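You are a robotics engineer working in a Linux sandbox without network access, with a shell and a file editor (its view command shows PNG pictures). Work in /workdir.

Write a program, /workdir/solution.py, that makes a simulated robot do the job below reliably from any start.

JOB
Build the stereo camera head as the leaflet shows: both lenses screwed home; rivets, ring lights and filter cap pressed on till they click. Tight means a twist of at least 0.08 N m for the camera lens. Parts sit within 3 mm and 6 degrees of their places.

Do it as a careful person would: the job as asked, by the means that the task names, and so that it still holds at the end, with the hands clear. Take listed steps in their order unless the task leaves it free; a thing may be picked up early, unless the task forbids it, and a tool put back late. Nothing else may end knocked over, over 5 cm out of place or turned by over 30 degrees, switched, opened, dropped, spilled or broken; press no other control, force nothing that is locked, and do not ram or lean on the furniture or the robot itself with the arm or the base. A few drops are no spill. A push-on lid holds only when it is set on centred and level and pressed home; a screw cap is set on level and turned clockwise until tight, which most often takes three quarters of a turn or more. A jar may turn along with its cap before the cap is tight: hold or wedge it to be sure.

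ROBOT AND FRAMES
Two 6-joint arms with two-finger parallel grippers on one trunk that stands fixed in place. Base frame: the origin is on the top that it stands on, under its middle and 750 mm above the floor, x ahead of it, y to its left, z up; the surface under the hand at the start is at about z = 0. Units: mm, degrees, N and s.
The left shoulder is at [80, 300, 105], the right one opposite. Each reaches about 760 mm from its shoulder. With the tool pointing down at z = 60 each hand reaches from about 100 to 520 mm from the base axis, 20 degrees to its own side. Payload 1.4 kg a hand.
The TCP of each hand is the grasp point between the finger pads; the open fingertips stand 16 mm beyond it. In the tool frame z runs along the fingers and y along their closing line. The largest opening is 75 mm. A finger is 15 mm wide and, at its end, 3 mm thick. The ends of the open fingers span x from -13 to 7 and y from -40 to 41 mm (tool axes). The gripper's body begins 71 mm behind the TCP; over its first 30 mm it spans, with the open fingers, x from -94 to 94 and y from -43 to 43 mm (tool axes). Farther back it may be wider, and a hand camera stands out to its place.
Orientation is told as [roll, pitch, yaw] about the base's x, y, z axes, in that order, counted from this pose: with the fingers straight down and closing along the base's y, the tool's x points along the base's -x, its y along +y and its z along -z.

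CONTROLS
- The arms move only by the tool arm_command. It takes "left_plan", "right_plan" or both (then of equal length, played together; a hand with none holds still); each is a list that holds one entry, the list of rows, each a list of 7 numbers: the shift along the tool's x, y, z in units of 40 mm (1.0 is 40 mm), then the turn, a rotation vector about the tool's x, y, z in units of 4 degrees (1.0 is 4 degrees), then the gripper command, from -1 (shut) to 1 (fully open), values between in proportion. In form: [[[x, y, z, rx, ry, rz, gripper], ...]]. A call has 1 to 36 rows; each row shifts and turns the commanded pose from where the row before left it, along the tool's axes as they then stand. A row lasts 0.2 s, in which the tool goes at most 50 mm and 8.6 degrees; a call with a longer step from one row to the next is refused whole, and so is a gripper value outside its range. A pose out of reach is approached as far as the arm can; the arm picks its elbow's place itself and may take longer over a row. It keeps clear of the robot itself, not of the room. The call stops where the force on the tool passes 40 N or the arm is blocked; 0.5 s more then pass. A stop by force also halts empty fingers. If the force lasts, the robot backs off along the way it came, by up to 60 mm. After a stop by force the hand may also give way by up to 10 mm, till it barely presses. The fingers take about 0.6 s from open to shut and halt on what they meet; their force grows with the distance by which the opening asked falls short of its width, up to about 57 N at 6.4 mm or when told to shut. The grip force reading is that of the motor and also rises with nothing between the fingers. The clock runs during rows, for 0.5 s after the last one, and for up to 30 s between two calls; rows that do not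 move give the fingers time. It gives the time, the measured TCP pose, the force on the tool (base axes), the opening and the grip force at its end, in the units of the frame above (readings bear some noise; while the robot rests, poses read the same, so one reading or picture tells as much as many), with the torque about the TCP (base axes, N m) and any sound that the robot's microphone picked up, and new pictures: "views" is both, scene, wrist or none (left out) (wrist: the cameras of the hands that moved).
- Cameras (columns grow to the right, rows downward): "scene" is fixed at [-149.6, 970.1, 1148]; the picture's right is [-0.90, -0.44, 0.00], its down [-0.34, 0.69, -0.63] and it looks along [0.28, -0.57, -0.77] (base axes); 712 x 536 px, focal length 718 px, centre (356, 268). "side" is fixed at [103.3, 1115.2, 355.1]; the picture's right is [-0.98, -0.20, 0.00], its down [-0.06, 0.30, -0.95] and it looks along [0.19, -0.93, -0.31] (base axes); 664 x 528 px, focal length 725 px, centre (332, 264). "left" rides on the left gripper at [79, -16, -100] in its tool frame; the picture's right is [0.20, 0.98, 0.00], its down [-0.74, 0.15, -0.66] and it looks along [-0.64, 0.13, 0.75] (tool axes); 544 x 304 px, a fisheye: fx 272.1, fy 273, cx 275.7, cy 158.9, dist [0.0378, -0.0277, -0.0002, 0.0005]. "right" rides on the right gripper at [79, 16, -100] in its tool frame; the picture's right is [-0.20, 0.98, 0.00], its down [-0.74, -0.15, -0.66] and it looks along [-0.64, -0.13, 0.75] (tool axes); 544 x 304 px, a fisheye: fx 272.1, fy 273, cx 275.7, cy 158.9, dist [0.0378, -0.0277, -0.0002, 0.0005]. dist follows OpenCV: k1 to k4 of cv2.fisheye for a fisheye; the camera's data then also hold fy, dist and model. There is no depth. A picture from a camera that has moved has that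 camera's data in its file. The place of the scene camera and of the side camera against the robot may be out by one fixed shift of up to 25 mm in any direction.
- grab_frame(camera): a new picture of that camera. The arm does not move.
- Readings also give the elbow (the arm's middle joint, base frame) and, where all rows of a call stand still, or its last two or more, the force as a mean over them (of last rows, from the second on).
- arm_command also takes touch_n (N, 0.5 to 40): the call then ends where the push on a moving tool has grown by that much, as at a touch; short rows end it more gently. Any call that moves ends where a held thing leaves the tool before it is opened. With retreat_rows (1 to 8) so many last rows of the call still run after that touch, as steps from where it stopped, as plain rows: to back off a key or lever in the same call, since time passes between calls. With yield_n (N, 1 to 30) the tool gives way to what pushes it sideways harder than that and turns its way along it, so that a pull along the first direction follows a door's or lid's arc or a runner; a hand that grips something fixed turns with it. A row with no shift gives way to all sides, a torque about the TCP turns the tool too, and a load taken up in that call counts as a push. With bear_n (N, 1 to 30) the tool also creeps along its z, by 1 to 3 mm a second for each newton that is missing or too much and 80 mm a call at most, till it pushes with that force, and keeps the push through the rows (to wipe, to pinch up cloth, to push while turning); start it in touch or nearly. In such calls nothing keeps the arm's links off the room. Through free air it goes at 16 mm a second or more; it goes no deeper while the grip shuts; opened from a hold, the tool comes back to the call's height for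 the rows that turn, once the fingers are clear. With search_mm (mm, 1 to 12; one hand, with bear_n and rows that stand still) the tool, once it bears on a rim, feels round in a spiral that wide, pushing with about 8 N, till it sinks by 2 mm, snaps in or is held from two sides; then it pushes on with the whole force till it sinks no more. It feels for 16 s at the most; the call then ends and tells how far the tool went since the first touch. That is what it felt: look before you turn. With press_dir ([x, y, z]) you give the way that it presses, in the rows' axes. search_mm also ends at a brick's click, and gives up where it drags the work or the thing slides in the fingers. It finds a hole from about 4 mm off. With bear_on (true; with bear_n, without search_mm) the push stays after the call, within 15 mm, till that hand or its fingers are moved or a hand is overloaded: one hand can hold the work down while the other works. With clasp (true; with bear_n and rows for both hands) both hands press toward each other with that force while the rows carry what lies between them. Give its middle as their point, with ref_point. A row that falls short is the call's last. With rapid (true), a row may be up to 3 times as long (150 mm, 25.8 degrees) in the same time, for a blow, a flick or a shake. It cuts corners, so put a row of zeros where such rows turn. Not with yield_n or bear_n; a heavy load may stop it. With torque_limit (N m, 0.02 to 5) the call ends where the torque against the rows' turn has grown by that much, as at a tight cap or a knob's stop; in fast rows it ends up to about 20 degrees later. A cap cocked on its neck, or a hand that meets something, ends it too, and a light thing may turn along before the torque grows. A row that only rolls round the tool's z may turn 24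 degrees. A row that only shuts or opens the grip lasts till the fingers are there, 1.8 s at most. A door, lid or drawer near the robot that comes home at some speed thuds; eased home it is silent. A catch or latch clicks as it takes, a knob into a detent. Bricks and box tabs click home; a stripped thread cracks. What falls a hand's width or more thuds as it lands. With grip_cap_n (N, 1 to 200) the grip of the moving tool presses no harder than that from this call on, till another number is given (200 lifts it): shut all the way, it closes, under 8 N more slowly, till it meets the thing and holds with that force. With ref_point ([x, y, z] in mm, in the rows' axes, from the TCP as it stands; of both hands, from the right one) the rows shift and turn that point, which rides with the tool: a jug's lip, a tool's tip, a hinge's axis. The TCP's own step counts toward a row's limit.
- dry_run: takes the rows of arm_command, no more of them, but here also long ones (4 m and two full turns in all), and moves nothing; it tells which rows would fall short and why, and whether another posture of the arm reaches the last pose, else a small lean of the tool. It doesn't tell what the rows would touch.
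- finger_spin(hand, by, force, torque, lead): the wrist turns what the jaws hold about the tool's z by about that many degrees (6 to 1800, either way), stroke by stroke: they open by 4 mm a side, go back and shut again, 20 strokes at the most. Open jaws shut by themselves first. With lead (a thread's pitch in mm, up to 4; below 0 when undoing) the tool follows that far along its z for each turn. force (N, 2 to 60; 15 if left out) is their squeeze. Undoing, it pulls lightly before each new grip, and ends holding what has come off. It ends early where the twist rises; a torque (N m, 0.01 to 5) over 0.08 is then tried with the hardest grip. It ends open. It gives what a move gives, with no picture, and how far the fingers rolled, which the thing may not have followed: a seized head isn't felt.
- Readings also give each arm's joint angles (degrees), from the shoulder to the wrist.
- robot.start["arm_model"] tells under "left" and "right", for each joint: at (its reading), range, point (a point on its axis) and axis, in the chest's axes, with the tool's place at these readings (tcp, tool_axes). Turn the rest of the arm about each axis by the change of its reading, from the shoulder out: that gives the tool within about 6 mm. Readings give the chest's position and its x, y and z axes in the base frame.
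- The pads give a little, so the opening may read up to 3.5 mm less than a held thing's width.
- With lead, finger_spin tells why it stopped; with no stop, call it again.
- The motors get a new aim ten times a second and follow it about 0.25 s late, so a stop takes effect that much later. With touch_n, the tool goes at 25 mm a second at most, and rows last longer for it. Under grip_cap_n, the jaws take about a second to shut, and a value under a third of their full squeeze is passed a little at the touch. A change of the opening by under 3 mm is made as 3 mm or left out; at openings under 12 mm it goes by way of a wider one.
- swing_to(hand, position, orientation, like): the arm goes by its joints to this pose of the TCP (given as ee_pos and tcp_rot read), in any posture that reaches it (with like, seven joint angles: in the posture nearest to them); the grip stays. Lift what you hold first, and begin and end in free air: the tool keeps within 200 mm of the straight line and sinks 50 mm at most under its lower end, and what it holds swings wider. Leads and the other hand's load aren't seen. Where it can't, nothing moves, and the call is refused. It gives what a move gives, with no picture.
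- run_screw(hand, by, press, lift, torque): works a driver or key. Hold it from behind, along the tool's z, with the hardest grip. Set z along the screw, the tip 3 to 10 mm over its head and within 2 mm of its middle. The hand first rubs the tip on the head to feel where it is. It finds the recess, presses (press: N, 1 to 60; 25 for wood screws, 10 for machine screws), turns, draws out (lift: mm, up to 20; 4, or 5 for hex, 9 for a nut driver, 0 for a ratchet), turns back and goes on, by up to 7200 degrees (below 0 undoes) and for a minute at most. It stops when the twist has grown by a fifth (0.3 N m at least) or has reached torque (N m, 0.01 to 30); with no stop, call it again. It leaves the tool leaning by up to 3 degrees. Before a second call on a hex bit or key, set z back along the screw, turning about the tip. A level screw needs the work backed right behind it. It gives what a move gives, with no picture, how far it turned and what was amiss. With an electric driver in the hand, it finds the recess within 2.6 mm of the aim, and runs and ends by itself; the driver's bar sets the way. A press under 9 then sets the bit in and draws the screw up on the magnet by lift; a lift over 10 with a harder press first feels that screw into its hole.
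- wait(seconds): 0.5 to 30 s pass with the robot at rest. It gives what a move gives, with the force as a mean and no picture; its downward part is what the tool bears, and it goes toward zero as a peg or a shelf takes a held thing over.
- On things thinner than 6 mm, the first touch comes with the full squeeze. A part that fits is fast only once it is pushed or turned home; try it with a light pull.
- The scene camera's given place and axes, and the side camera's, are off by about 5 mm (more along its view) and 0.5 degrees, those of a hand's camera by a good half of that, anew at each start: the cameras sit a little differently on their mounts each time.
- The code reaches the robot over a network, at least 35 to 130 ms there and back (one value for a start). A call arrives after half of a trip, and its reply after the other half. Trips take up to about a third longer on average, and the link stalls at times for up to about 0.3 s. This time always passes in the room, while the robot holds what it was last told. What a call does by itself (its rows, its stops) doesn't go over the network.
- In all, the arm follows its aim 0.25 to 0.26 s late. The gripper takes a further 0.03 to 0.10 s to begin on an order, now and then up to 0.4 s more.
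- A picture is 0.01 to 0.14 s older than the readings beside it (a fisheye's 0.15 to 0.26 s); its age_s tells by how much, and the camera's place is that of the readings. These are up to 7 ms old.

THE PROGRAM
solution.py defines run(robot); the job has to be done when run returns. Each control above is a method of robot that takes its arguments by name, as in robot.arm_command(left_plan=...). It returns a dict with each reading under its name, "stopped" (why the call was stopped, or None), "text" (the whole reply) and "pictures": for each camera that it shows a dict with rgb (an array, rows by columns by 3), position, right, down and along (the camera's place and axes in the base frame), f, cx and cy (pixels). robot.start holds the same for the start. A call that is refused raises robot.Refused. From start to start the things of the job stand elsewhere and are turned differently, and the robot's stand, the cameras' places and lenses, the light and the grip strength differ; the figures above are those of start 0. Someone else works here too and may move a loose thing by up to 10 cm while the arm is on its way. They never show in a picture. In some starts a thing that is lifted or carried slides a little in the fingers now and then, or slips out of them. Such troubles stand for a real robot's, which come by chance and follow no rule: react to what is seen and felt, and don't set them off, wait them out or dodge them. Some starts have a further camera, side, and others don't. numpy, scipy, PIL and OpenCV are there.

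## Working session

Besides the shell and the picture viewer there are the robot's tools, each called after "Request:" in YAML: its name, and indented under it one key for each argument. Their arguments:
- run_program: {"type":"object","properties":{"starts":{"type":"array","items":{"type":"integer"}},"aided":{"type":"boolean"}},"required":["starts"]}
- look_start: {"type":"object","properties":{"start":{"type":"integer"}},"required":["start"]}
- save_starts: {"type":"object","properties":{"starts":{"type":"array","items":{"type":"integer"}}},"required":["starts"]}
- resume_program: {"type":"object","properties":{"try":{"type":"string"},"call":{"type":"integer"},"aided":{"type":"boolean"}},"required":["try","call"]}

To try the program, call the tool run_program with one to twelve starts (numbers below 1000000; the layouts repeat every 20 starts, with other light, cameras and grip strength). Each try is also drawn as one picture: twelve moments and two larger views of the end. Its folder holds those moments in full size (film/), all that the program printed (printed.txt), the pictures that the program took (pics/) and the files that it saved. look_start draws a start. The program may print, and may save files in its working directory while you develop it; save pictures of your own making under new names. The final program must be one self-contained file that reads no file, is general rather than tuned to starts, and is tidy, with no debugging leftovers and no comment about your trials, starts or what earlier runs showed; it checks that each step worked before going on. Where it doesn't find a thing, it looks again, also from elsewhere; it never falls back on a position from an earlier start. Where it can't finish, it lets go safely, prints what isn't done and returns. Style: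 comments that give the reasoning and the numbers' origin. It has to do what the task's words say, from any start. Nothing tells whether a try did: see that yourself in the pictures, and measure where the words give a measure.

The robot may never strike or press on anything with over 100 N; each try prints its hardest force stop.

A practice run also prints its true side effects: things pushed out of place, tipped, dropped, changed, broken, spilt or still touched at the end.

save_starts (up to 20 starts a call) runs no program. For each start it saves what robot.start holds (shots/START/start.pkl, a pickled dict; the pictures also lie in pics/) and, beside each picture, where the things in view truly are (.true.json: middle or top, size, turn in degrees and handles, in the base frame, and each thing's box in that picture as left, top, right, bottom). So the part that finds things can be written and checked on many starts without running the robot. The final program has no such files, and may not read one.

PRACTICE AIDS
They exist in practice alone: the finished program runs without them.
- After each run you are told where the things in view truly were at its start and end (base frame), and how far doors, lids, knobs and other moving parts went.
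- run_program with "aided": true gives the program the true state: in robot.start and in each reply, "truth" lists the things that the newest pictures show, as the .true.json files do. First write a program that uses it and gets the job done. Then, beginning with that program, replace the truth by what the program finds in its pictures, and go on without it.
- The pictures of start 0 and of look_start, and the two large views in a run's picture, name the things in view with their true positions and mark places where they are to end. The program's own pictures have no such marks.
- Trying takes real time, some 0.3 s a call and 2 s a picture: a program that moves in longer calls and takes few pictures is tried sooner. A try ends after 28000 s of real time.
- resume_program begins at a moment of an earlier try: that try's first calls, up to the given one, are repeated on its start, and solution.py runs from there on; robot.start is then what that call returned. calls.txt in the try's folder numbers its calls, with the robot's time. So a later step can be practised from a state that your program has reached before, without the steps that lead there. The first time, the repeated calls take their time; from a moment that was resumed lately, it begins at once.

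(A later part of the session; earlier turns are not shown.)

```bash
cd /workdir && cat src/g_* src/h_*
```

```text
# ---------------------------------------------------------------------------------------------
# Finding the things, and keeping track of them.
# ---------------------------------------------------------------------------------------------

KIT = [(HOUSING, 1), (PLATE, 1), (BOARD, 2), (PROJECTOR, 1), (MOUNT, 2), (RING, 2), (CAP, 1),
       (RIVET, 4), (LENS, 2)]     # large things come first: they show up the arm's errors best
POOR, FAIR, GOOD = 0.43, 0.57, 0.6      # shares of edges: a right fit has 0.5 to 0.9, a wrong one mostly under 0.4
STAND_X, STAND_Y = 335, 400     # beyond this x, between these y, the leaflet stands
# Lookouts: how far from the arm's base, and at which bearings toward the other arm.
ARCS = [(240, (72, 45, 15, -15, -45, -68)), (150, (-78, -42, -5, 32, 70)), (330, (-60, -35, -10, 20, 45, 68))]


class Ground:
    """A map of what is dark on the table: the trays, and whatever else is there."""

    def __init__(self):
        self.cells = np.stack(np.meshgrid(np.arange(40, 420, 5.0), np.arange(-450, 450, 5.0), [4.0]), -1)[:, :, 0]
        self.votes = np.zeros(self.cells.shape[:2], np.float32)

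    def note(self, view, others):
        points = self.cells.reshape(-1, 3)
        shown = view.shows(points, others) & (np.linalg.norm(points - view.camera[:3, 3], axis=1) < 400)
        dark = view.colour(["slate", "black"])[view.at(view.project(points))]
        self.votes += (shown * (2 * dark - 1)).reshape(self.votes.shape)

    def blocked(self):
        """The dark cells, without specks."""
        return self.cells[cv2.morphologyEx(np.uint8(self.votes > 0), cv2.MORPH_OPEN, np.ones((3, 3), np.uint8)) > 0]


class Bench:
    """The two arms and the things on the table."""

    def __init__(self, robot):
        self.belief, self.ground = Belief(), Ground()
        self.arms = [Arm(robot, side, self.belief) for side in ("left", "right")]
        self.things = [Thing(kind) for kind, count in KIT for _ in range(count)]
        for thing in self.things:
            self.belief.reset(thing, np.eye(6))
        self.housing, self.plate = self.all(HOUSING)[0], self.all(PLATE)[0]
        self.feet = np.array([(0, 0, 0)] + [(*arm.base, 0) for arm in self.arms])   # of the pole and the arms

    def all(self, kind):
        return [thing for thing in self.things if thing.kind is kind]

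    def arm_for(self, thing):
        return min(self.arms, key=lambda arm: norm(arm.base - thing.pose[:2, 3]))

    def near(self, point, radius):
        return [t for t in self.things if t.known and norm(t.pose[:2, 3] - point[:2]) < radius + norm(t.kind.half)]

    def contents(self, thing):
        """The parts that are seated in a thing, the largest first."""
        return sorted((t for t in self.things if t.seated and t.holder is thing), key=lambda t: -t.kind.size)

    def shape(self, thing):
        """The housing is looked for together with its parts."""
        parts = [(t.body, t.local) for t in self.contents(thing)]
        return Group([(thing.body, np.eye(4))] + parts) if parts else thing.body

    def face(self, thing):
        """Whose colours a thing shows from above, and at what height: the face plate covers the housing."""
        return (PLATE, WALL_Z) if thing is self.housing and self.plate.seated else (thing.kind, 0.0)

    def around(self, thing, but=()):
        """What may hide a thing, as bodies with their poses."""
        return [(t.body, t.pose) for t in self.near(thing.pose[:3, 3], norm(thing.kind.half) + 40)
                if t is not thing and t not in but and (t.holder is not self.housing or self.housing.known)]

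    def hand_over(self, thing, holder, doubt, pose=None):
        """From now on the thing rides with this tool or housing, or (None) lies in the room."""
        pose = thing.pose if pose is None else pose
        axes = both(holder.pose[:3, :3].T) if holder else np.eye(6)
        thing.local, thing.holder = inv(holder.pose) @ pose if holder else pose, holder
        self.belief.reset(thing, axes @ doubt @ axes.T)

    def lose(self, thing):
        log('LOST', thing.kind.name, thing.pose[:3, 3])  # DEV
        thing.local, thing.holder, thing.known, thing.sure = thing.pose, None, False, False
        thing.last_seen, thing.failed = thing.local, []

    def colouring(self, view, thing, T, others):
        """What tint() makes of a thing at T. Where a thing is expected, gloss may stand for its colour."""
        kind, z = self.face(thing)
        return [measure[0] for measure in tint(view, kind, raised(T, z)[None], others, ["grey"] * thing.known)]

    def good(self, view, thing, fit, others):
        """Whether to believe a fit. More is asked of a new find than of a thing that was expected."""
        suit, apart, _ = self.colouring(view, thing, fit.pose, others)
        log(f'    {thing.kind.name} share {fit.share:.2f} n {fit.count} tint {suit:.2f} {apart:.2f}', gap(thing.pose, fit.pose))  # DEV
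        if thing.known:
            return fit.share > POOR and fit.count >= 8 and suit > 0.2
        return fit.share > FAIR and fit.count >= 12 + thing.kind.size / 4 and suit * apart > 0.58 * thing.kind.match

    def sight(self, arm, view, thing):
        """Fit a known thing and learn from it. False if it isn't there, None if the view can't tell."""
        view.camera = arm.camera
        T, doubt, body = thing.pose, self.belief.doubt(arm, thing), self.shape(thing)
        if norm(T[:3, 3] - arm.camera[:3, 3]) > 260 + 1.5 * thing.kind.size:
            return None
        others = self.around(thing, self.contents(thing))
        points = view.outline(body, T, others)[0]
        if len(points) < max(8, 0.3 * thing.kind.size):
            return None
        slopes = pixel_slopes(view, T, points[::5, 1])
        blur = math.sqrt(np.einsum("nki,ij,nkj->", slopes, doubt, slopes) / len(slopes))
        fit = refine(view, body, T, 2 * doubt, others) if blur < 2.5 else Fit(T)
        if fit.share < GOOD:
            fit = max(fit, search(view, body, T, 2 * doubt, others), key=lambda f: f.share)
        stray = np.zeros((6, 6))
        # It may have been nudged, or have slid and swung between the pads. The housing's thin
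        # walls fit quite well one wall's thickness off, so there a better fit is always sought.
        if fit.share < GOOD or thing is self.housing:
            wide = (np.diag(np.square([12, 0.5, 7, 1.5, 10, 1.5])) if thing.holder is arm
                    else spread(4, 0.1, 0.1, 3) if thing is self.housing else spread(5, 2, 2, 5))
            axes = both(thing.holder.pose[:3, :3]) if thing.holder else np.eye(6)
            other = search(view, body, T, 2 * doubt + axes @ wide @ axes.T, others)
            margin = 0.04 if thing is self.housing else 0.1
            if other.share > max(fit.share + margin, POOR + 0.07) and other.count > 0.6 * len(points):
                log('    stray', fit.share, gap(fit.pose, other.pose))  # DEV
                fit, stray = other, wide
        if not self.good(view, thing, fit, others):
            suit, _, shown = self.colouring(view, thing, T, others)
            # A black part in the fingers shows few edges against a dark ground.
            return None if shown < 0.5 or (thing.holder is arm and suit > 0.7) else False
        thing.sure |= fit.share > FAIR and not stray.any()
        self.belief.loosen(thing, stray)
        self.take_in(arm, view, thing, fit)
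        return True

    def take_in(self, arm, view, thing, fit):
        """Learn from a fit. That of the housing with its parts only serves to start from: each
        has its own play, so each is fitted anew."""
        if not self.contents(thing):
            return self.belief.learn(arm, thing, fit)
        anchor = inv(view.camera) @ fit.pose
        for member in [thing] + self.contents(thing):
            view.camera = arm.camera
            shift = view.camera @ anchor @ inv(thing.pose)
            others = [(t.body, shift @ t.pose if thing in (t, t.holder) else t.pose)
                      for t in self.near(member.pose[:3, 3], norm(member.kind.half) + 40) if t is not member]
            own = refine(view, member.body, shift @ member.pose, spread(0.8, 0.5, 0.3, 0.5), others, (2.5, 2, 1.5))
            if own.share > POOR and own.count >= 8:
                self.belief.learn(arm, member, own)
            log(f'      . {member.kind.name} share {own.share:.2f} n {own.count}', member.local[:3, 3], yaw_of(member.local))  # DEV

    def discover(self, arm, view, missing):
        """Look for these things, which are all of one kind, in the whole picture."""
        kind = missing[0].kind
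        # One that was handled may have dropped, even onto the housing. Flat things may
        # lie on others; the rest stand on the table, in a tray or in a socket.
        dropped = kind is not HOUSING and any(thing.home is not None for thing in missing)
        rise, tilt = (9, 7) if dropped else {PLATE: (8, 4), BOARD: (6, 4), HOUSING: (0.3, 0.1)}.get(kind, (0.6, 0.4))
        face, above = self.face(missing[0])
        for z in [kind.rest, WALL_Z - 8] if dropped else [kind.rest]:
            view.camera = scanned = arm.camera
            for guess in scan(view, face, arm.pose[:3, 3], 260, z + above):
                # Each find corrects the camera's pose, so keep to the ray on which this one showed.
                view.camera = arm.camera
                sight = arm.camera[:3, :3] @ apply(inv(scanned), guess[:3, 3] - above * UP)
                guess = frame(arm.camera[:3, 3] + sight * (z - arm.camera[2, 3]) / sight[2], guess[:3, :3])
                if not missing or self.taken(kind, guess):
                    continue
                thing = missing[0]
                if kind is HOUSING and thing.last_seen is not None:     # its parts tell its ends apart
                    guess = guess @ flat(yaw=180 * round(wrap(yaw_of(thing.last_seen) - yaw_of(guess)) / 180))
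                self.hand_over(thing, None, spread(100, rise, tilt, 12 if kind.period else 0.01), guess)
                # The colours have told its direction from the camera, but not its distance.
                told = np.pad(np.eye(3) - np.outer(sight, sight) / (sight @ sight), (0, 3)) / (2 + kind.size / 12) ** 2
                doubt = np.linalg.inv(np.linalg.inv(self.belief.doubt(arm, thing)) + told)
                body, others = self.shape(thing), self.around(thing)
                fit = search(view, body, guess, doubt, others)
                if 0.3 < fit.share < GOOD:
                    fit = max(fit, search(view, body, fit.pose, doubt / 3, others), key=lambda f: f.share)
                if self.good(view, thing, fit, others) and not self.taken(kind, fit.pose):
                    self.belief.learn(arm, thing, fit)
                    thing.known, thing.sure = True, kind.size > 100
                    missing.remove(thing)
                    log('FOUND', kind.name, thing.pose[:3, 3], yaw_of(thing.pose), tilt_of(thing.pose))  # DEV

    def taken(self, kind, T):
        """Whether another of its kind is there already, or the robot's feet and clamps, which are black too."""
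        return (any(t.known and norm(t.pose[:2, 3] - T[:2, 3]) < 0.7 * kind.size for t in self.all(kind))
                or np.linalg.norm(self.feet[:, :2] - T[:2, 3], axis=1).min() < 90 or T[0, 3] < 50)

    def observe(self, arm, *things, seek=()):
        """Take a picture, fit these things, and look for those to seek that are missing.
        Tells for each thing what sight() made of it."""
        view, seen = arm.look(), dict.fromkeys(things)
        for thing in seen:
            if thing.known and not thing.seated and (thing.holder is not self.housing or self.housing.known):
                seen[thing] = self.sight(arm, view, thing)
            if seen[thing] is False and thing.holder is None and thing in seek:
                self.lose(thing)
        for kind, _ in KIT:
            missing = [thing for thing in seek if thing.kind is kind and not thing.known]
            if missing:
                self.discover(arm, view, missing)
        if seek and self.housing.known:
            view.camera = arm.camera
            self.ground.note(view, [(t.body, t.pose) for t in self.things if t.known and t.kind.size > 100])
        snap(self, arm, view, [t for t in self.things if t.known] if seek else things)  # DEV
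        return seen

    def lookout(self, arm, radius, bearing, twist=0):
        """A pose from which the hand camera shows the table from about 70 mm inside this radius to 100 mm outside."""
        x, y = arm.base + radius * turn((0, 0, bearing))[:2, 0]
        return tool_down((min(x, STAND_X) if abs(y) < STAND_Y else x, y, np.interp(radius, (240, 330), (135, 120))),
                         bearing + twist)

    def lookouts(self, arm, arcs=ARCS, twist=0):
        return [self.lookout(arm, radius, -np.sign(arm.base[1]) * bearing, twist)
                for radius, bearings in arcs for bearing in bearings]

    def facing(self, arm, point, twist=0):
        """The lookout that has a point of the table between the open fingers."""
        return self.lookout(arm, np.clip(norm(point - arm.base), 150, 370), np.clip(arm.bearing(flat(*point)), -80, 80), twist)

    def survey(self, arm, poses, seek, enough=lambda: False):
        """Look for things from one pose after another, until enough() holds."""
        for T in poses:
            if enough():
                break
            self.clear_way(arm)
            arm.opening = arm.opening if arm.held else WIDEST
            try:
                arm.travel(T)
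            except Setback as why:  # DEV
                log('lookout', T[:3, 3], why)  # DEV
                continue  # DEV
            except Setback:     # the robot's own body may rule a pose out
                continue
            self.observe(arm, *self.things, seek=seek)

    def confirm(self, thing):
        """The leaflet shows the parts too, but a drawing doesn't look right from a second place."""
        if thing.known and not thing.sure:
            arm = self.arm_for(thing)
            self.survey(arm, [self.facing(arm, thing.pose[:2, 3], twist) for twist in (-20, 25)], [], lambda: thing.sure)
            thing.known = thing.sure
            log('CONFIRM', thing.kind.name, thing.sure)  # DEV
        return thing.sure

    def find(self, thing):
        """Make sure where a thing is. If it is missing, look first round where it was last, then all over
        the table, and also with the fingers, which hide much, turned aside."""
        if self.confirm(thing):
            return
        others = [t for t in self.all(thing.kind) if t is not thing]
        places = [thing.last_seen] + [t.pose if t.home is None else t.home for t in others if t.known]
        hint = next((T[:2, 3] for T in places if T is not None), np.array([300.0, 0]))
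        poses = [(arm, T) for arm in self.arms for T in self.lookouts(arm) + self.lookouts(arm, twist=50)]
        arm = min(self.arms, key=lambda a: norm(a.base - hint))
        # Changing arms takes long, so each has its turn near the hint, and then farther off.
        poses.sort(key=lambda p: (norm(p[1][:2, 3] - hint) > 160, p[0] is not arm, norm(p[1][:2, 3] - hint)))
        for arm, T in [(arm, self.facing(arm, hint))] + poses:
            self.survey(arm, [T], [thing] + others)
            if self.confirm(thing):
                return
        raise Setback(f"no {thing.kind.name} to be found")

    def clear_way(self, arm):
        """The arms keep each other off by some 250 mm, so the idle one waits out at its side."""
        for other in self.arms:
            if other is not arm:
                other.park()


# ---------------------------------------------------------------------------------------------
# Picking things up and setting them down.
# ---------------------------------------------------------------------------------------------

HAND = np.array([(x, y, -86) for x in (-94, 0, 100) for y in (-43, 43)])    # outline of body and camera
PAD = np.array([0.0, 0.0, 10.0])    # where the fingers hold a part
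PLAY = 14.0         # how much wider than a part the fingers open
HOUSING_N = 9.6     # its weight, as the arm reads it


def outline_gap(T, half, points):
    """How far the nearest point lies outside a rectangle with these half sides at pose T."""
    outside = np.maximum(np.abs(apply(inv(T), points)[:, :2]) - half, 0)
    return np.linalg.norm(outside, axis=1).min(initial=1e3)


class Hands(Bench):
    def awkward(self, arm, T, thing, width):
        """What it costs to have the tool at T, its fingers round this width of the thing and then open."""
        hand = apply(T, HAND)
        cost = abs(arm.twist(T)) / 2
        cost += 5 * max(70 - outline_gap(T, HAND[-1, :2], self.feet + T[2, 3] * UP), 0)
        cost += np.max((hand[:, 0] - STAND_X - 60) * (np.abs(hand[:, 1]) < STAND_Y), initial=0)
        fingers = apply(T, np.r_[Fingers(width + PLAY, 1.5).points(), Fingers(width, 1.5).points()])
        for other in self.near(T[:3, 3], 60):
            if other is not thing and other.holder is not arm:
                local = apply(inv(other.pose), fingers)
                cost += 20 * np.any([prism.holds(local) for prism in other.body.prisms], axis=0).sum()
        for other in self.near(T[:3, 3], 140):      # a hand that leans comes down on one side
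            low = hand[hand[:, 2] < other.pose[2, 3] + other.kind.height + 20]
            cost += 10 * max(25 - outline_gap(other.pose, other.kind.half, low), 0) * (other.holder is not arm)
        return cost

    def reach_cost(self, arm, T):
        """Over T there must be room for a run-up; from 1000 on it can't be."""
        room = min(arm.room(T), arm.room(raised(T, 14)))
        return 1000 if room < 0.5 else 15 * max(5 - room, 0)

    def grasp_cost(self, arm, thing, grasp):
        """Something unseen may be in the way of a grasp, so its like is put last once it has failed."""
        T = thing.pose @ grasp.pose
        failures = sum(norm(g.pose[:3, 3] - grasp.pose[:3, 3]) < 10 and abs(g.pose[:3, 1] @ grasp.pose[:3, 1]) > 0.8
                       for g in thing.failed)
        grounded = thing.pose[2, 3] < 10 and grasp.pose[2, 3] < Fingers.TIP - 1     # no room for the tips below it
        return (grasp.cost + 200 * failures + 2000 * grounded + self.awkward(arm, T, thing, grasp.width)
                + self.reach_cost(arm, T))

    def best_grasp(self, arm, thing, also=lambda grasp: 0):
        grasp = min(thing.kind.grasps, key=lambda g: self.grasp_cost(arm, thing, g) + also(g))
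        log('grasp', thing.kind.name, self.grasp_cost(arm, thing, grasp), also(grasp), yaw_of(thing.pose @ grasp.pose), tilt_of(thing.pose))  # DEV
        if self.reach_cost(arm, thing.pose @ grasp.pose) >= 1000:
            raise Setback(f"the {thing.kind.name} is out of reach")
        return grasp

    def watch(self, arm, thing):
        """Look at a thing that the hand is going for, with its neighbours as landmarks."""
        neighbours = [t for t in self.near(thing.pose[:3, 3], 90) if not isinstance(t.holder, Arm)]
        if not self.observe(arm, thing, *neighbours)[thing]:
            self.lose(thing)
            raise Setback(f"the {thing.kind.name} isn't where it was")

    def holding(self, arm):
        """The pads give by up to 3.5 mm."""
        return arm.held is not None and max(arm.grasp.width - 4.5, 1) < arm.width < arm.grasp.width + 3

    def pick(self, arm, thing, grasp):
        self.clear_way(arm)
        arm.opening, arm.grasp = min(grasp.width + PLAY, WIDEST), grasp
        thing.failed.append(grasp)
        arm.travel(raised(thing.pose @ grasp.pose, 48))
        self.watch(arm, thing)
        for _ in range(3):      # the fingertips are still over it here
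            arm.move(arm.leaning(raised(thing.pose @ grasp.pose, 22)))
            self.watch(arm, thing)
            if norm(gap(thing.pose @ grasp.pose, arm.pose)[:2]) < PLAY / 3:
                break
        for _ in range(3):
            arm.settle(thing.pose @ grasp.pose, [(0, 0, 12)], 0.8, 2)
            self.watch(arm, thing)
            miss = gap(thing.pose @ grasp.pose, arm.pose)[:3]
            log('at grasp', gap(np.eye(4), inv(thing.pose @ grasp.pose) @ arm.pose))  # DEV
            if not 1.6 < norm(miss) < 6:
                break
        if norm(miss[:2]) > 3 or abs(miss[2]) > 4:
            raise Setback(f"the fingers don't get round the {thing.kind.name}")
        doubt = self.belief.doubt(arm, thing)
        arm.grip(0)
        log('gripped', arm.width, arm.reply[arm.side + '_gripper_force'])  # DEV
        arm.held = thing
        if not self.holding(arm):
            arm.held = None
            arm.grip(grasp.width + PLAY)
            raise Setback(f"the fingers missed the {thing.kind.name}")
        thing.failed.remove(grasp)
        thing.home, thing.arm = thing.home if thing.holder else thing.pose, arm
        self.hand_over(thing, arm, doubt + spread(0.7, 0.5, 1.0, 1.5 if thing.kind.period else 0.01))

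    def lift(self, arm, height):
        part = arm.held
        path = arm.line(raised(arm.pose, 14), 40)   # out of its socket before the tool may lean
        path += arm.line(arm.leaning(raised(arm.pose, height)), 60, path[-1])
        arm.play(path, force=HOUSING_N * UP * (part.kind is HOUSING))
        part.body = part.kind.body
        self.belief.loosen(part, spread(0.5, 0.5, 1, 0.5))
        self.check_hold(arm, self.observe(arm, part))

    def check_hold(self, arm, seen):
        if not self.holding(arm):
            raise Setback(f"the {arm.held.kind.name} has slipped out of the fingers")
        if seen[arm.held] is False:
            arm.held.known = False
            raise Setback(f"the {arm.held.kind.name} has slid in the fingers")

    def let_go(self, arm, holder=None, pose=None):
        """Take the strain off the joints, open, and draw the fingers up and clear."""
        part = arm.held
        arm.push(np.zeros(3), 3)
        arm.grip(arm.grasp.width + 10)
        arm.held, part.body = None, part.kind.stowed
        loose = holder is None
        self.hand_over(part, holder, spread(1.5 if loose else 0.6, 0.4, 0.5, 1.5 if part.kind.period else 0.01), pose)
        path = arm.line(raised(arm.pose, 12), 60)
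        arm.play(path + arm.line(arm.leaning(raised(arm.pose, 28)), 80, path[-1]), free=False)

    def set_down(self, arm, T):
        """Lower the held thing to its pose T on the table or in the tray."""
        part = arm.held
        arm.move(raised(T, -3) @ inv(part.local), 25, free=False)
        self.let_go(arm, None, frame((*part.pose[:2, 3], T[2, 3]), T[:3, :3]))

    def free_place(self, thing, candidates, cost):
        """The cheapest pose for a long thing on the bare table that leaves room for the fingers."""
        blocked = [self.ground.blocked()] + [apply(t.pose, t.kind.spots / [0.85, 0.85, 1]) for t in self.things
                                             if t.known and t is not thing and t.holder is None]
        blocked, half = np.concatenate(blocked), thing.kind.half

        def total(T):
            corners = apply(T, [(a * half[0], b * half[1], 0) for a in (1, -1) for b in (1, -1)])
            return (cost(T) + 30 * max(18 - outline_gap(T, half, blocked), 0)
                    + 10 * max(118 - outline_gap(T, half, self.feet), 0) + 10 * max(corners[:, 0].max() - STAND_X, 0))
        return min(candidates, key=total)

    def put_back(self, arm):
        """Set the held part down upright: where it came from, or on the bare table if that takes less aim."""
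        part, goal = arm.held, arm.held.home

        def cost(T):
            tool = T @ inv(part.local)
            return self.awkward(arm, tool, part, arm.grasp.width) + self.reach_cost(arm, tool)

        if part.kind in (MOUNT, PROJECTOR, LENS, CAP, RING):
            places = [flat(*arm.base + radius * turn((0, 0, bearing))[:2, 0], 0, bearing + yaw)
                      for radius in (200, 260) for bearing in range(-60, 61, 12) for yaw in range(0, 360, 45)]
            goal = self.free_place(part, places, cost)
        if part.kind is not HOUSING:
            self.clear_way(arm)
            arm.travel(raised(goal, 25) @ inv(part.local))
        self.set_down(arm, goal)
        if not part.known:
            self.lose(part)

    def askew(self, arm):
        """Whether the held part has slid so far that it would swing on at the next touch."""
        slide = arm.held.local @ arm.grasp.pose
        return norm(apply(slide, PAD) - PAD) > 6 or tilt_of(slide) > 7

    def check_slide(self, arm):
        """Such a part is set down, to be taken anew. A rivet can't stand, so it has to go in as it hangs."""
        kind = arm.held.kind
        if self.askew(arm) and kind is not RIVET:
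            self.put_back(arm)
            raise Setback(f"the {kind.name} has slid in the fingers")
```

```bash
cd /workdir && cat src/i_*; cat dev/hooks.py dev/x9.py
```

```text
# ---------------------------------------------------------------------------------------------
# The job.
# ---------------------------------------------------------------------------------------------

HOVER = 2.0         # a part waits this far over its hole while its aim is checked
TRIES = 5           # for each step
REACH = 425.0       # how far from its base an arm still gets over a rivet's hole, fingers down
PLATE_Z = WALL_Z + 0.3
FACE_Z = PLATE_Z + PLATE_T
MOUNT_Z = STANDOFF_Z + BOARD_T
MOUNT_TOP = MOUNT_Z + MOUNT_H
POST_Z = 40.0       # where a rivet meets the housing
NOSE_TOP = FLOOR_Z + 40
LENS_Z, LENS_TURNS = 49.1, 3      # a lens runs down 3 mm on a thread of 1 mm pitch
CAP_Z = 46.9
# The pads slip round a lens at 0.008 N m or more for each N of squeeze, so a light grip gives what
# is asked and spares the thread. Tight is those 0.08 N m, and 0.07 that the last joint's friction may add.
SCREW_GRIP, TIGHT = 18.0, 0.15


class Step:
    """A part and its place. Heights are those of the part's foot over the table.
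    seat: gives its pose in the housing when home, and mouth, where to aim it on the way in.
    entry: where it meets its pins or hole, which it must hit to within so many mm at span from its axis.
    ledge: where it may catch once it is guided. stop: how far short of home it is lowered."""

    def __init__(self, kind, seat, entry, within, span=0.0, mouth=None, ledge=None, finish=None, stop=0.0):
        self.kind, self.name, self.seat, self.mouth = kind, kind.name, seat, mouth or seat
        self.entry, self.within, self.span, self.ledge, self.finish, self.stop = entry, within, span, ledge, finish, stop
        self.part, self.turned = None, np.eye(4)
        self.entered = self.fast = self.done = False
        self.wound = 0      # degrees that it has been screwed in


class Job(Hands):
    def __init__(self, robot):
        super().__init__(robot)

        def at(x, y, z):
            return lambda: flat(x, y, z)

        def on(step, z):
            return lambda: flat(*step.part.local[:2, 3], z)

        def barrels():      # the mounts have a mm of play on their pins
            a, b = (step.part.local[:2, 3] for step in mounts)
            return flat(*(a + b) / 2, PLATE_Z, math.degrees(math.atan2(a[1] - b[1], a[0] - b[0])))

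        def plate_hole(x, y):   # on the side of it that is toward the housing's hole
            def mouth():
                off = min(apply(self.plate.local, [(*c, 0) for c in CORNERS])[:, :2] - [x, y], key=norm)
                return flat(*[x, y] + off * max(1 - 0.2 / norm(off), 0), FACE_Z - SHANK)
            return mouth

        ends = (LENS_X, -LENS_X)
        # The fingers reach below a board and get no deeper into the housing: it slides down the pins by itself.
        boards = [Step(BOARD, at(x, 0, STANDOFF_Z), PIN_Z, 0.8, 16.5, stop=8.5) for x in ends]
        mounts = [Step(MOUNT, at(x, 0, MOUNT_Z), PIN_Z, 0.7, 16.5) for x in ends]
        projector = Step(PROJECTOR, at(0, 0, FLOOR_Z), SOCKET_Z, 0.65, 10)
        plate = Step(PLATE, at(0, 0, PLATE_Z), MOUNT_TOP, 0.7, LENS_X, barrels, MOUNT_TOP)
        rivets = [Step(RIVET, at(*c, FACE_Z - SHANK), FACE_Z, 0.5, 0, plate_hole(*c), POST_Z, self.press, 2) for c in CORNERS]
        lenses = [Step(LENS, on(mount, LENS_Z), MOUNT_TOP, 0.5, finish=self.screw, stop=LENS_TURNS) for mount in mounts]
        cap = Step(CAP, on(projector, CAP_Z), NOSE_TOP, 0.5, finish=self.press, stop=2)
        rings = [Step(RING, on(lens, FACE_Z), LENS_Z + 27.3, 0.8, ledge=MOUNT_TOP, finish=self.press, stop=2) for lens in lenses]
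        self.begun = False
        self.steps = [*boards, *mounts, projector, plate, *rivets, *lenses, cap, *rings]

    def fitted(self):
        return [step.part for step in self.steps if step.done]

    def loose(self, kind):
        return [t for t in self.all(kind) if t not in self.fitted()]

    # -- getting ready

    def look_round(self):
        for arm in self.arms:
            for T in self.lookouts(arm, ARCS[:1])[2:]:
                arm.travel(T)
                if arm.find_mount():
                    break
            arm.park()
        for arm in self.arms:
            self.survey(arm, self.lookouts(arm, ARCS[:2]), self.things)

    def strain(self, T):
        """How far the arms must reach for a housing at T; the one with the rivets also works 40 mm higher."""
        corners = apply(T, [(*c, 0) for c in CORNERS])[:, :2]
        rivets = [t for t in self.loose(RIVET) + self.loose(RING) if t.known]
        high = self.arm_for(rivets[0]) if rivets else None
        return max(np.linalg.norm(corners - arm.base, axis=1).max() - 40 * (arm is not high) for arm in self.arms)

    def place_housing(self):
        """Carry it, by a wall and just off the table, to where both arms reach all of it."""
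        housing = self.housing
        self.find(housing)
        arm, start = self.arm_for(housing), housing.pose
        costs = {g: self.grasp_cost(arm, housing, g) / 10 for g in HOUSING.grasps}

        def carry(T, grasp):    # the last joint can't go round, and stops at about 125 degrees
            a, b = start @ grasp.pose, T @ grasp.pose
            angle = wrap(yaw_of(T) - yaw_of(start))
            twist = arm.twist(a) + angle - arm.bearing(b) + arm.bearing(a)
            return costs[grasp] + 0.1 * abs(angle) + 5 * max(abs(twist) - 100, 0)

        places = [flat(x, y, 0, yaw_of(start) + a) for x in range(160, 241, 10) for y in range(-90, 91, 10)
                  for a in range(-150, 151, 15)]
        goal = self.free_place(housing, places, lambda T: self.strain(T) + min(carry(T, g) for g in costs))
        log('housing goal', goal[:2, 3], yaw_of(goal), self.strain(goal), 'from', start[:2, 3], yaw_of(start), self.strain(start))  # DEV
        if self.strain(start) < self.strain(goal) + 15 and start[0, 3] > goal[0, 3] - 15:
            return
        self.pick(arm, housing, self.best_grasp(arm, housing, lambda g: 10 * carry(goal, g) + self.reach_cost(arm, goal @ g.pose)))
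        self.lift(arm, 18)
        # It turns halfway, where it is farthest from the leaflet and the trays.
        halfway = (start[:3, 3] + goal[:3, 3]) / 2
        for T in (frame(halfway, start[:3, :3]), frame(halfway, goal[:3, :3]), goal):
            housing.home = T
            arm.move(raised(T, 18) @ inv(housing.local), 60)
            self.check_hold(arm, self.observe(arm, housing))
        arm.move(raised(goal, 1) @ inv(housing.local), 20, free=False)
        self.set_down(arm, goal)
        self.watch(arm, housing)
        log('housing at', gap(goal, housing.pose))  # DEV

    def clear_plate(self):
        """If the face plate lies on or over the parts that go in before it, lay it on the table."""
        plate = self.plate
        self.find(plate)
        under = [t for kind in (BOARD, MOUNT, PROJECTOR) for t in self.loose(kind)]
        if all(t.known and outline_gap(plate.pose, PLATE.half, apply(t.pose, t.kind.margin @ np.eye(2, 3))) > 3 for t in under):
            return
        if plate.pose[2, 3] < 2:
            return
        arm, start = self.arm_for(plate), plate.pose
        grasp = self.best_grasp(arm, plate)
        side = np.sign(arm.base[1])
        places = [flat(x, side * y, 0, yaw) for x in range(180, 301, 15) for y in range(100, 361, 15) for yaw in range(0, 360, 30)]
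        goal = self.free_place(plate, places, lambda T: abs(arm.twist(T @ grasp.pose)) / 3
                               + abs(norm((T @ grasp.pose)[:2, 3] - arm.base) - 250) / 3
                               + 3 * max(50 - outline_gap(self.housing.pose, HOUSING.half, apply(T, PLATE.spots)), 0))
        log('plate goal', goal[:2, 3], yaw_of(goal))  # DEV
        self.pick(arm, plate, grasp)
        self.lift(arm, 35)
        arm.travel(raised(goal, 25) @ inv(plate.local))
        plate.home = goal
        self.check_hold(arm, self.observe(arm, plate))
        self.set_down(arm, goal)
        self.watch(arm, plate)
        self.survey(arm, sorted(self.lookouts(arm), key=lambda T: norm(T[:2, 3] - start[:2, 3]))[:4],
                    under, lambda: all(t.known for t in under))

    # -- fitting a part

    def seat(self, step):
        return self.housing.pose @ step.seat() @ step.turned

    def mouth(self, step, z):
        """The pose in which the part is lined up for its way in, at height z."""
        T = self.housing.pose @ step.mouth() @ step.turned
        return raised(T, z - step.mouth()[2, 3])

    def level(self, step):
        """The part's height, measured from the housing."""
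        return apply(inv(self.housing.pose), step.part.pose[:3, 3])[2]

    def review(self, arm):
        """Look at the housing, with all that is in it, and at the held part."""
        seen = self.observe(arm, self.housing, arm.held)
        self.check_hold(arm, seen)
        if seen[self.housing] is False:
            self.lose(self.housing)
            raise Setback("the housing isn't where it was")

    def stir(self):
        """After a touch the housing may have moved a little, and its parts within their play."""
        self.belief.loosen(self.housing, spread(0.4, 0, 0, 0.25))
        for part in self.fitted():
            self.belief.loosen(part, spread(0.35, 0, 0, 0.3 if part.kind.period else 0))

    def bring(self, arm, step):
        """Carry the part over its place, in whichever of its like turns suits the hand best."""
        part = step.part
        self.check_slide(arm)

        def cost(turned):
            T = self.housing.pose @ step.seat() @ turned @ inv(part.local)
            rise = step.entry + HOVER - step.seat()[2, 3]
            return self.awkward(arm, T, part, arm.grasp.width) + self.reach_cost(arm, raised(T, rise))

        step.turned = min((flat(yaw=a) for a in range(0, 360, step.kind.period or 15)), key=cost)
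        log('seat cost', cost(step.turned), yaw_of(self.seat(step) @ inv(part.local)))  # DEV
        if cost(step.turned) >= 1000:
            raise Setback(f"the {step.name}'s place is out of reach")
        self.clear_way(arm)
        if step.kind is PLATE:      # first beside the housing, where it doesn't hide it
            arm.travel(self.mouth(step, step.entry + 22) @ flat(y=np.sign(arm.grasp.pose[1, 3]) * -50) @ inv(part.local))
            self.review(arm)
            arm.move(self.mouth(step, step.entry + 14) @ inv(part.local))
        else:
            arm.travel(self.mouth(step, step.entry + 18) @ inv(part.local))
        self.review(arm)

    def enter(self, arm, step, offset):
        """Line the part up HOVER over its entry and dip it in with the shoulder alone: one moving
        joint keeps its line, six don't. Tells whether it went in."""
        part = step.part
        ends = apply(part.local, [(step.span, 0, 0), (-step.span, 0, 0)])
        for _ in range(3):
            self.check_slide(arm)
            dip = (lever(part.pose[:3, 3] - arm.pose[:3, 3]) @ arm.chain.forward(arm.q)[1])[:3, 1]
            goal = moved(self.mouth(step, step.entry), np.r_[HOVER * dip / dip[2] + offset, 0, 0, 0])
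            arm.settle(goal @ inv(part.local), ends, 0.8 * step.within, 3)
            self.review(arm)
            miss = gap(self.mouth(step, step.entry), part.pose)
            aside = norm(miss[:2] - offset[:2] - miss[2] * dip[:2] / dip[2])
            log('hover', aside, miss)  # DEV
            if math.hypot(aside, step.span * math.radians(miss[5])) < step.within and 0.5 < miss[2] < 3.5:
                break
        q = arm.q.copy()
        arm.play([q - np.eye(6)[1] * k * (miss[2] + 3.5) / dip[2] / 4 for k in range(1, 5)], free=False)
        log('dipped', gap(self.mouth(step, step.entry), part.pose), arm.reply[arm.side + '_mean force'])  # DEV
        return self.level(step) < step.entry - 1.2

    def sink(self, arm, step, z):
        """Lower the part on its seat's axis toward height z. The soft joints make 0.5 N of each mm that it stays short."""
        arm.move(raised(self.seat(step), z - step.seat()[2, 3]) @ inv(step.part.local), 12, free=False)
        log('sunk', z, gap(self.seat(step), step.part.pose), 'level', self.level(step), arm.reply[arm.side + '_mean force'])  # DEV

    def wiggle(self, arm, step):
        """The part is guided, but bears on an edge. Lean on it lightly and push it to and fro, each
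        time along another line, until it drops. What guides it is light and slides along."""
        way = gap(step.part.pose, self.seat(step))
        heading = math.degrees(math.atan2(way[1], way[0]))
        for k in range(12):
            if self.level(step) < step.ledge - 1.2:
                break
            arm.push(min(1.6 + 0.2 * k, 3) * turn((0, 0, heading + 160 * k))[:, 0] - 2.0 * UP, 3)
            log('wiggle', k, gap(self.seat(step), step.part.pose), arm.reply[arm.side + '_mean force'])  # DEV
        arm.push(np.zeros(3), 2)
        self.stir()
        return self.level(step) < step.ledge - 1.2

    def insert(self, arm, step):
        home = step.seat()[2, 3]
        for k in range(7):
            # The pictures may be off by a few tenths of a mm, so later tries go round the aim.
            inside = self.enter(arm, step, 0.5 * (k > 1) * turn((0, 0, 144 * k))[:, 0])
            if step.ledge and (inside or step.ledge == step.entry):
                if step.ledge < step.entry:
                    self.sink(arm, step, step.ledge - 3.5)
                inside = self.level(step) < step.ledge - 1.2 or self.wiggle(arm, step)
            if inside:
                self.sink(arm, step, home + step.stop - 1.5)
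                self.stir()
                self.belief.loosen(step.part, spread(0.3, 0.5, 1, 0.5))
                self.review(arm)
                log('seen', gap(self.seat(step), step.part.pose))  # DEV
                if self.level(step) < home + step.stop + 2.5:
                    return
        raise Setback(f"the {step.name} won't go in")

    def press(self, arm, step):
        """Push straight down, harder and harder, until it clicks. From about 25 N on a part slides in the fingers."""
        for newtons in range(8, 29, 4):
            if arm.sound != "click":
                T = raised(self.seat(step), self.level(step) - step.seat()[2, 3]) @ inv(step.part.local)
                arm.play([arm.joints(T, arm.q)] * 4, free=False, force=-newtons * UP)
                log('bear', newtons, gap(self.seat(step), step.part.pose), arm.reply[arm.side + '_mean force'])  # DEV
        return arm.sound == "click"

    def screw(self, arm, step):
        """Turn the lens clockwise, stroke by stroke, until the pads slip round it with enough twist.
        Slipping pads walk off it, so the strokes are short from just before the thread's end on."""
        start, axis = arm.pose, frame(step.part.pose[:3, 3])

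        def pose(angle):
            return axis @ flat(yaw=angle) @ inv(axis) @ start

        def roll(begin, end, **options):
            path = [arm.q]
            for angle in np.linspace(begin, end, math.ceil(abs(end - begin) / 7.5) + 1)[1:]:
                path.append(arm.joints(pose(angle), path[-1]))
            arm.play(path[1:], free=False, **options)
            return arm.reply[arm.side + "_ft_torque"][2]

        def limit(by):      # as far as the joints allow, with the last one at most 80 degrees off its middle
            angle = 0
            while np.sign(by) * (arm.twist(start) + angle) < 80 and arm.room(pose(angle + by)) > 3:
                angle += by
            return angle

        first, last = limit(5), limit(-5)
        if first - last < 40:
            raise Setback("there is no room to turn the lens")
        angle, tight, squeeze = 0, 0, SCREW_GRIP
        for stroke in range(40):
            span = min(max(360 * LENS_TURNS - 15 - step.wound, 20), first - last)
            if stroke or last > -20:
                begin = np.clip(span / 2, last + span, first)
                arm.grip(arm.grasp.width + 8)
                roll(angle, begin)
                angle = begin
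            end = max(angle - span, last)
            arm.grip(0, squeeze)
            twist = roll(angle, end, force=-4 * UP)
            log('stroke', step.wound + angle - end, twist, squeeze, arm.width, arm.reply[arm.side + '_gripper_force'], arm.pose[2, 3] - start[2, 3])  # DEV
            if not self.holding(arm):
                raise Setback("the fingers have slipped off the lens")
            step.wound, angle = step.wound + angle - end, end
            # Two strokes must agree: one reading alone may come from a joint that stuck.
            tight = tight + 1 if twist > TIGHT and step.wound >= 360 * LENS_TURNS else 0
            if tight == 2:
                return True
            if not tight and step.wound > 360 * LENS_TURNS + 20:
                squeeze = min(squeeze + 3, 33)
            arm.push(np.zeros(3), 2)
        return False

    def inspect(self, arm, step):
        """See that the part sits right, and from now on count it as one with the housing."""
        part, seat = step.part, step.seat() @ step.turned
        seen = self.observe(arm, self.housing, part)[part]
        miss = gap(seat, part.local)
        right = seen and norm(miss[:3]) < 2.5 and norm(miss[3:5]) < 4
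        log('PLACED', step.name, seen, miss, part.local[2, 3])  # DEV
        if not step.fast and not (right and not step.finish):
            if seen:
                step.entered = bool(step.finish and norm(miss[:2]) < 2.5 and miss[2] < step.stop + 2.5)
            else:
                self.lose(part)
            raise Setback(f"the {step.name} doesn't sit right")
        pose = moved(seat, miss * [1, 1, 0, 0, 0, 1] * bool(right))
        self.hand_over(part, self.housing, spread(0.4, 0.1, 0.1, 0.4 if part.kind.period else 0.01), self.housing.pose @ pose)
        step.done = part.seated = True

    def fit(self, step):
        if not self.housing.known:
            self.regain_housing()
        # A part that went astray in an earlier try comes first: it may be in the way.
        part = step.part = step.part or min(self.loose(step.kind), key=lambda t: (not t.sure, not t.known, t.pose[0, 3]))
        if not part.sure:
            self.find(part)
            step.entered &= bool(step.finish) and norm(gap(self.seat(step), part.pose)[:3]) < step.stop + 4
        arm = part.arm if part.holder else self.arm_for(part)
        if not step.fast:
            if arm.held is not part:
                self.pick(arm, part, self.best_grasp(arm, part))
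                arm.sound = None
                if not step.entered:
                    self.lift(arm, 30)
                    log('in hand', inv(part.local)[:3, 3], tilt_of(part.pose))  # DEV
            if not step.entered:
                self.bring(arm, step)
                checkpoint(self, 'over')  # DEV
                self.insert(arm, step)
                step.entered, step.wound = True, 0
            try:    # a part that hangs askew is taken anew for this
                step.fast = bool(step.finish and not self.askew(arm) and step.finish(arm, step))
            finally:    # what may be fast is never lifted again
                short = 0 if step.fast or not step.finish else step.stop
                self.let_go(arm, self.housing, raised(self.seat(step), short))
                step.fast &= arm.sound != "pop"
        self.inspect(arm, step)

    def regain_housing(self):
        self.find(self.housing)
        if self.strain(self.housing.pose) > REACH and not self.plate.seated:
            for arm in self.arms:
                if arm.held:
                    self.put_back(arm)
            self.place_housing()

    def recover(self):
        """After a setback: see what the hands still hold, and get clear. A part that is held well stays in the hand."""
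        for arm in self.arms:
            part = arm.held
            if part and not self.holding(arm):
                arm.held, arm.force = None, np.zeros(3)
                self.lose(part)
            elif part and (not part.known or part.kind is HOUSING or not self.begun):
                self.put_back(arm)
            if not arm.parked:
                arm.play(arm.rise(), free=False, force=np.zeros(3))

    def attempt(self, action, *arguments):
        for left in reversed(range(TRIES)):
            try:
                if left < TRIES - 1:
                    self.recover()
                return action(*arguments)
            except Setback as why:
                log('SETBACK', why)  # DEV
                if not left:
                    raise

    def prepare(self):
        self.attempt(self.look_round)
        self.attempt(self.place_housing)
        self.attempt(self.clear_plate)

    def assemble(self):
        self.begun = True
        for step in self.steps:
            if not step.done:
                checkpoint(self, 'before')  # DEV
                self.attempt(self.fit, step)
        for arm in self.arms:
            arm.park()

    def give_up(self):
        """Put back what the hands hold, and get clear. One thing that fails doesn't hold up the rest."""
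        self.begun = False
        for action in (self.recover, self.recover, *(arm.park for arm in self.arms)):
            try:
                action()
            except Setback as why:
                print("While clearing up:", why)
        print("Not done:", ", ".join(step.name for step in self.steps if not step.done) or "parking the arms")


def run(robot):
    job = Job(robot)
    try:
        job.prepare()
        job.assemble()
        print("The camera head is built.")
    except Setback as why:
        print("Giving up:", why)
        job.give_up()


import pickle, time, io, sys, traceback, os
np.set_printoptions(precision=2,suppress=True,linewidth=200)
os.makedirs('o',exist_ok=True); _T0=time.time(); _LOG=open('log.txt','w'); _S=dict(calls=0,clock=0,pic=0)
def log(*a):
    print('%4d %5.0f'%(_S['calls'],_S['clock']),*[('%.2f'%x if isinstance(x,float) else x) for x in a],file=_LOG,flush=True)
class Spy:
    def __init__(s,robot): s._r=robot; s.start=robot.start; s.Refused=robot.Refused
    def __getattr__(s,name):
        f=getattr(s._r,name)
        def call(**kw):
            try: r=f(**kw)
            finally: _S['calls']+=1
            _S['clock']=r.get('clock',_S['clock'])
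            extra=[l for l in r['text'].split('\n') if l and not l.startswith(('left_','right_','clock','chest','left joints','right joints','taken','picture'))]
            if name!='grab_frame' and (extra or r.get('stopped')): log('  !!',name,r.get('stopped') or '','|'.join(extra)[:400])
            return r
        return call
def snap(job,arm,view,things):
    view.camera=arm.camera; s=2
    im=cv2.resize((255*(view.rgb[:270]/255)**0.65).astype(np.uint8),None,fx=s,fy=s,interpolation=cv2.INTER_CUBIC)
    for t in things:
        p,tg,w=view.outline(t.body,t.pose,[(o.body,o.pose) for o in job.things if o is not t and o.known and norm(o.pose[:3,3]-t.pose[:3,3])<160])
        if len(p):
            u=((view.project(apply(t.pose,p[:,1::2].reshape(-1,3)))+0.5)*s-0.5).round().astype(int); u=u[u[:,1]<im.shape[0]]
            u=u[(u>=0).all(1)&(u[:,0]<im.shape[1])]; im[u[:,1],u[:,0]]=(0,255,0) if t.holder is arm else (255,0,0)
    os.makedirs('o',exist_ok=True); cv2.imwrite('o/%04d.jpg'%_S['calls'],im[...,::-1],[1,92])
    pickle.dump(dict(side=arm.side,camera=view.camera,mount=arm.mount,width=arm.width,things=[(t.kind.name,t.pose,t.holder is arm,t in things) for t in job.things if t.known],white=view.white),open('o/%04d.pkl'%_S['calls'],'wb'))
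def _named():
    return {k:v for k,v in globals().items() if isinstance(v,(type,Kind)) and getattr(v,'__module__',None)==Kind.__module__}
def checkpoint(job,tag):
    names={id(v):k for k,v in _named().items()}; names.update({id(getattr(v,a)):k+'.'+a for k,v in _named().items() if isinstance(v,Kind) for a in ('body','stowed')})
    class P(pickle.Pickler):
        def persistent_id(s,o): return 'robot' if isinstance(o,Spy) else names.get(id(o))
    d={k:v for k,v in job.__dict__.items() if k!='steps'}
    P(open('o/state_%d.pkl'%_S['calls'],'wb')).dump((d,[(s.part,s.turned,s.done,s.entered,s.fast,s.wound) for s in job.steps],dict(_S))); log('STATE',tag,[s.done for s in job.steps].count(True),'wall',time.time()-_T0,'cpu',time.process_time())
def restore(robot,path,Job=None):
    Job=Job or globals()['Job']
    class U(pickle.Unpickler):
        def persistent_load(s,k): return robot if k=='robot' else eval(k)
    d,steps,S=U(open(path,'rb')).load(); _S.update(S)
    job=Job.__new__(Job); init=Bench.__init__; Bench.__init__=lambda s,r:s.__dict__.update(d); job.__init__(robot); Bench.__init__=init
    for s,x in zip(job.steps,steps): s.part,s.turned,s.done,s.entered,s.fast,s.wound=x
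    for t in job.things:
        if not hasattr(t,'seated'): t.seated=t in job.fitted()

    job.begun=True
    return job

def truth_log(robot,job,side):
    L=list(robot.grab_frame(camera='scene').get('truth') or [])+list(robot.grab_frame(camera=side).get('truth') or [])
    H=[t for t in L if t['name']=='camera housing']
    if not H: return
    T=flat(*H[0]['centre'][:2],0,H[0]['yaw']); done=set()
    for t in L:
        p=apply(inv(T),t['centre'])
        if abs(p[0])<110 and abs(p[1])<50 and (t['name'],tuple(t['centre'])) not in done:
            done.add((t['name'],tuple(t['centre']))); log('TRUTH',t['name'],p.round(1),t['foot_top_z'],t['tilt'],t['yaw'])
class X(Job):
    def inspect(s,arm,step):
        try: Job.inspect(s,arm,step)
        finally:
            if 'truth' in arm.robot.start and (step.kind is PLATE or step is s.steps[9] or step is s.steps[-1]): truth_log(arm.robot,s,arm.side)
def run(robot):
    robot=Spy(robot); job=X(robot)
    try:
        job.prepare(); job.assemble(); log('ALL DONE'); print('ALL DONE')
    except Setback as why:
        log(traceback.format_exc()); print('Giving up:',why); job.give_up()
    except Exception: log(traceback.format_exc()); print('CRASH')
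```

```bash
cd /workdir && ls runs | tail -14; grep -n -E 'grasp rivet|at grasp|gripped|in hand|SETBACK|LOST' runs/024_start30/log.txt | sed -n 1,200p | tail -50; grep -h -o -E 'sound[^|]*|microphone[^|]*' runs/024_start*/log.txt | sort | uniq -c | sort -rn | head -20
```

```text
023_start28
023_start29
024_start30
024_start31
024_start32
024_start33
024_start34
024_start35
024_start36
024_start37
024_start38
024_start39
024_start41
024_start49
52:  29    41 LOST sensor board [283.29 492.47  15.57]
156:  91   129 at grasp [ 0.71 -1.15 -0.6  -0.08  0.14  0.4 ]
157:  92   131 gripped 2.90 58.80
181: 113   162 at grasp [-0.85 -0.83  0.24 -0.23 -0.02  0.28]
182: 114   163 gripped 42.90 58.80
184: 116   165 in hand [-0.26 -0.99 11.53] 1.03
225: 147   217 at grasp [-0.24 -0.33 -0.69 -0.04 -0.06 -0.06]
226: 148   219 gripped 42.90 58.80
228: 150   221 in hand [-0.1  -0.02 12.27] 1.60
270: 172   255 at grasp [ 0.28 -0.38 -0.6   0.08  0.4  -0.02]
271: 173   256 gripped 40.90 59.30
273: 175   258 in hand [-0.19  0.24 19.38] 0.48
321: 204   310 at grasp [-0.61  0.04 -0.6   0.26 -0.17 -0.04]
322: 205   312 gripped 40.90 59.20
324: 207   314 in hand [-0.1  -0.53 19.11] 0.74
388: 240   372 at grasp [-0.78 -0.67 -0.02  0.17 -0.01  0.2 ]
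389: 241   374 gripped 19.10 59.20
391: 243   376 in hand [ 0.15  0.29 25.6 ] 1.00
448: 273   431 at grasp [ 0.07 -0.3  -0.4   0.14 -0.11  0.22]
449: 274   433 gripped 5.40 58.70
451: 276   434 in hand [ 0.   39.99 22.41] 0.68
519: 297   471 grasp rivet 4.08 0 40.00 0.10
553: 307   492 at grasp [-0.58  0.99  0.78  0.41 -0.06 -0.09]
554: 308   493 gripped 14.20 58.90
556: 310   495 in hand [ 0.62  0.53 34.59] 1.50
612: 337   538 SETBACK the rivet doesn't sit right
613: 338   540 grasp rivet 2.00 0 57.20 0.63
641: 345   547 at grasp [-0.57  0.74  0.87  0.22  0.52 -0.48]
642: 346   549 gripped 13.40 59.10
658: 353   559 grasp rivet 0.15 0 20.00 0.25
699: 361   571 at grasp [-0.98 -0.08  0.82 -0.01 -0.17  0.09]
700: 362   573 gripped 13.90 59.10
702: 364   575 in hand [ 0.36  0.3  34.6 ] 2.23
714: 375   597 SETBACK the right arm can't reach [280.  28.  80.]
718: 379   605 LOST housing [214.62 -53.05   1.2 ]
719: 379   605 SETBACK the housing isn't where it was
840: 526   847 LOST housing [214.68 -49.76  -0.07]
841: 526   847 SETBACK the housing isn't where it was
1183: 753  1265 SETBACK the right arm fell short
1332: 812  1381 SETBACK the right arm fell short
```

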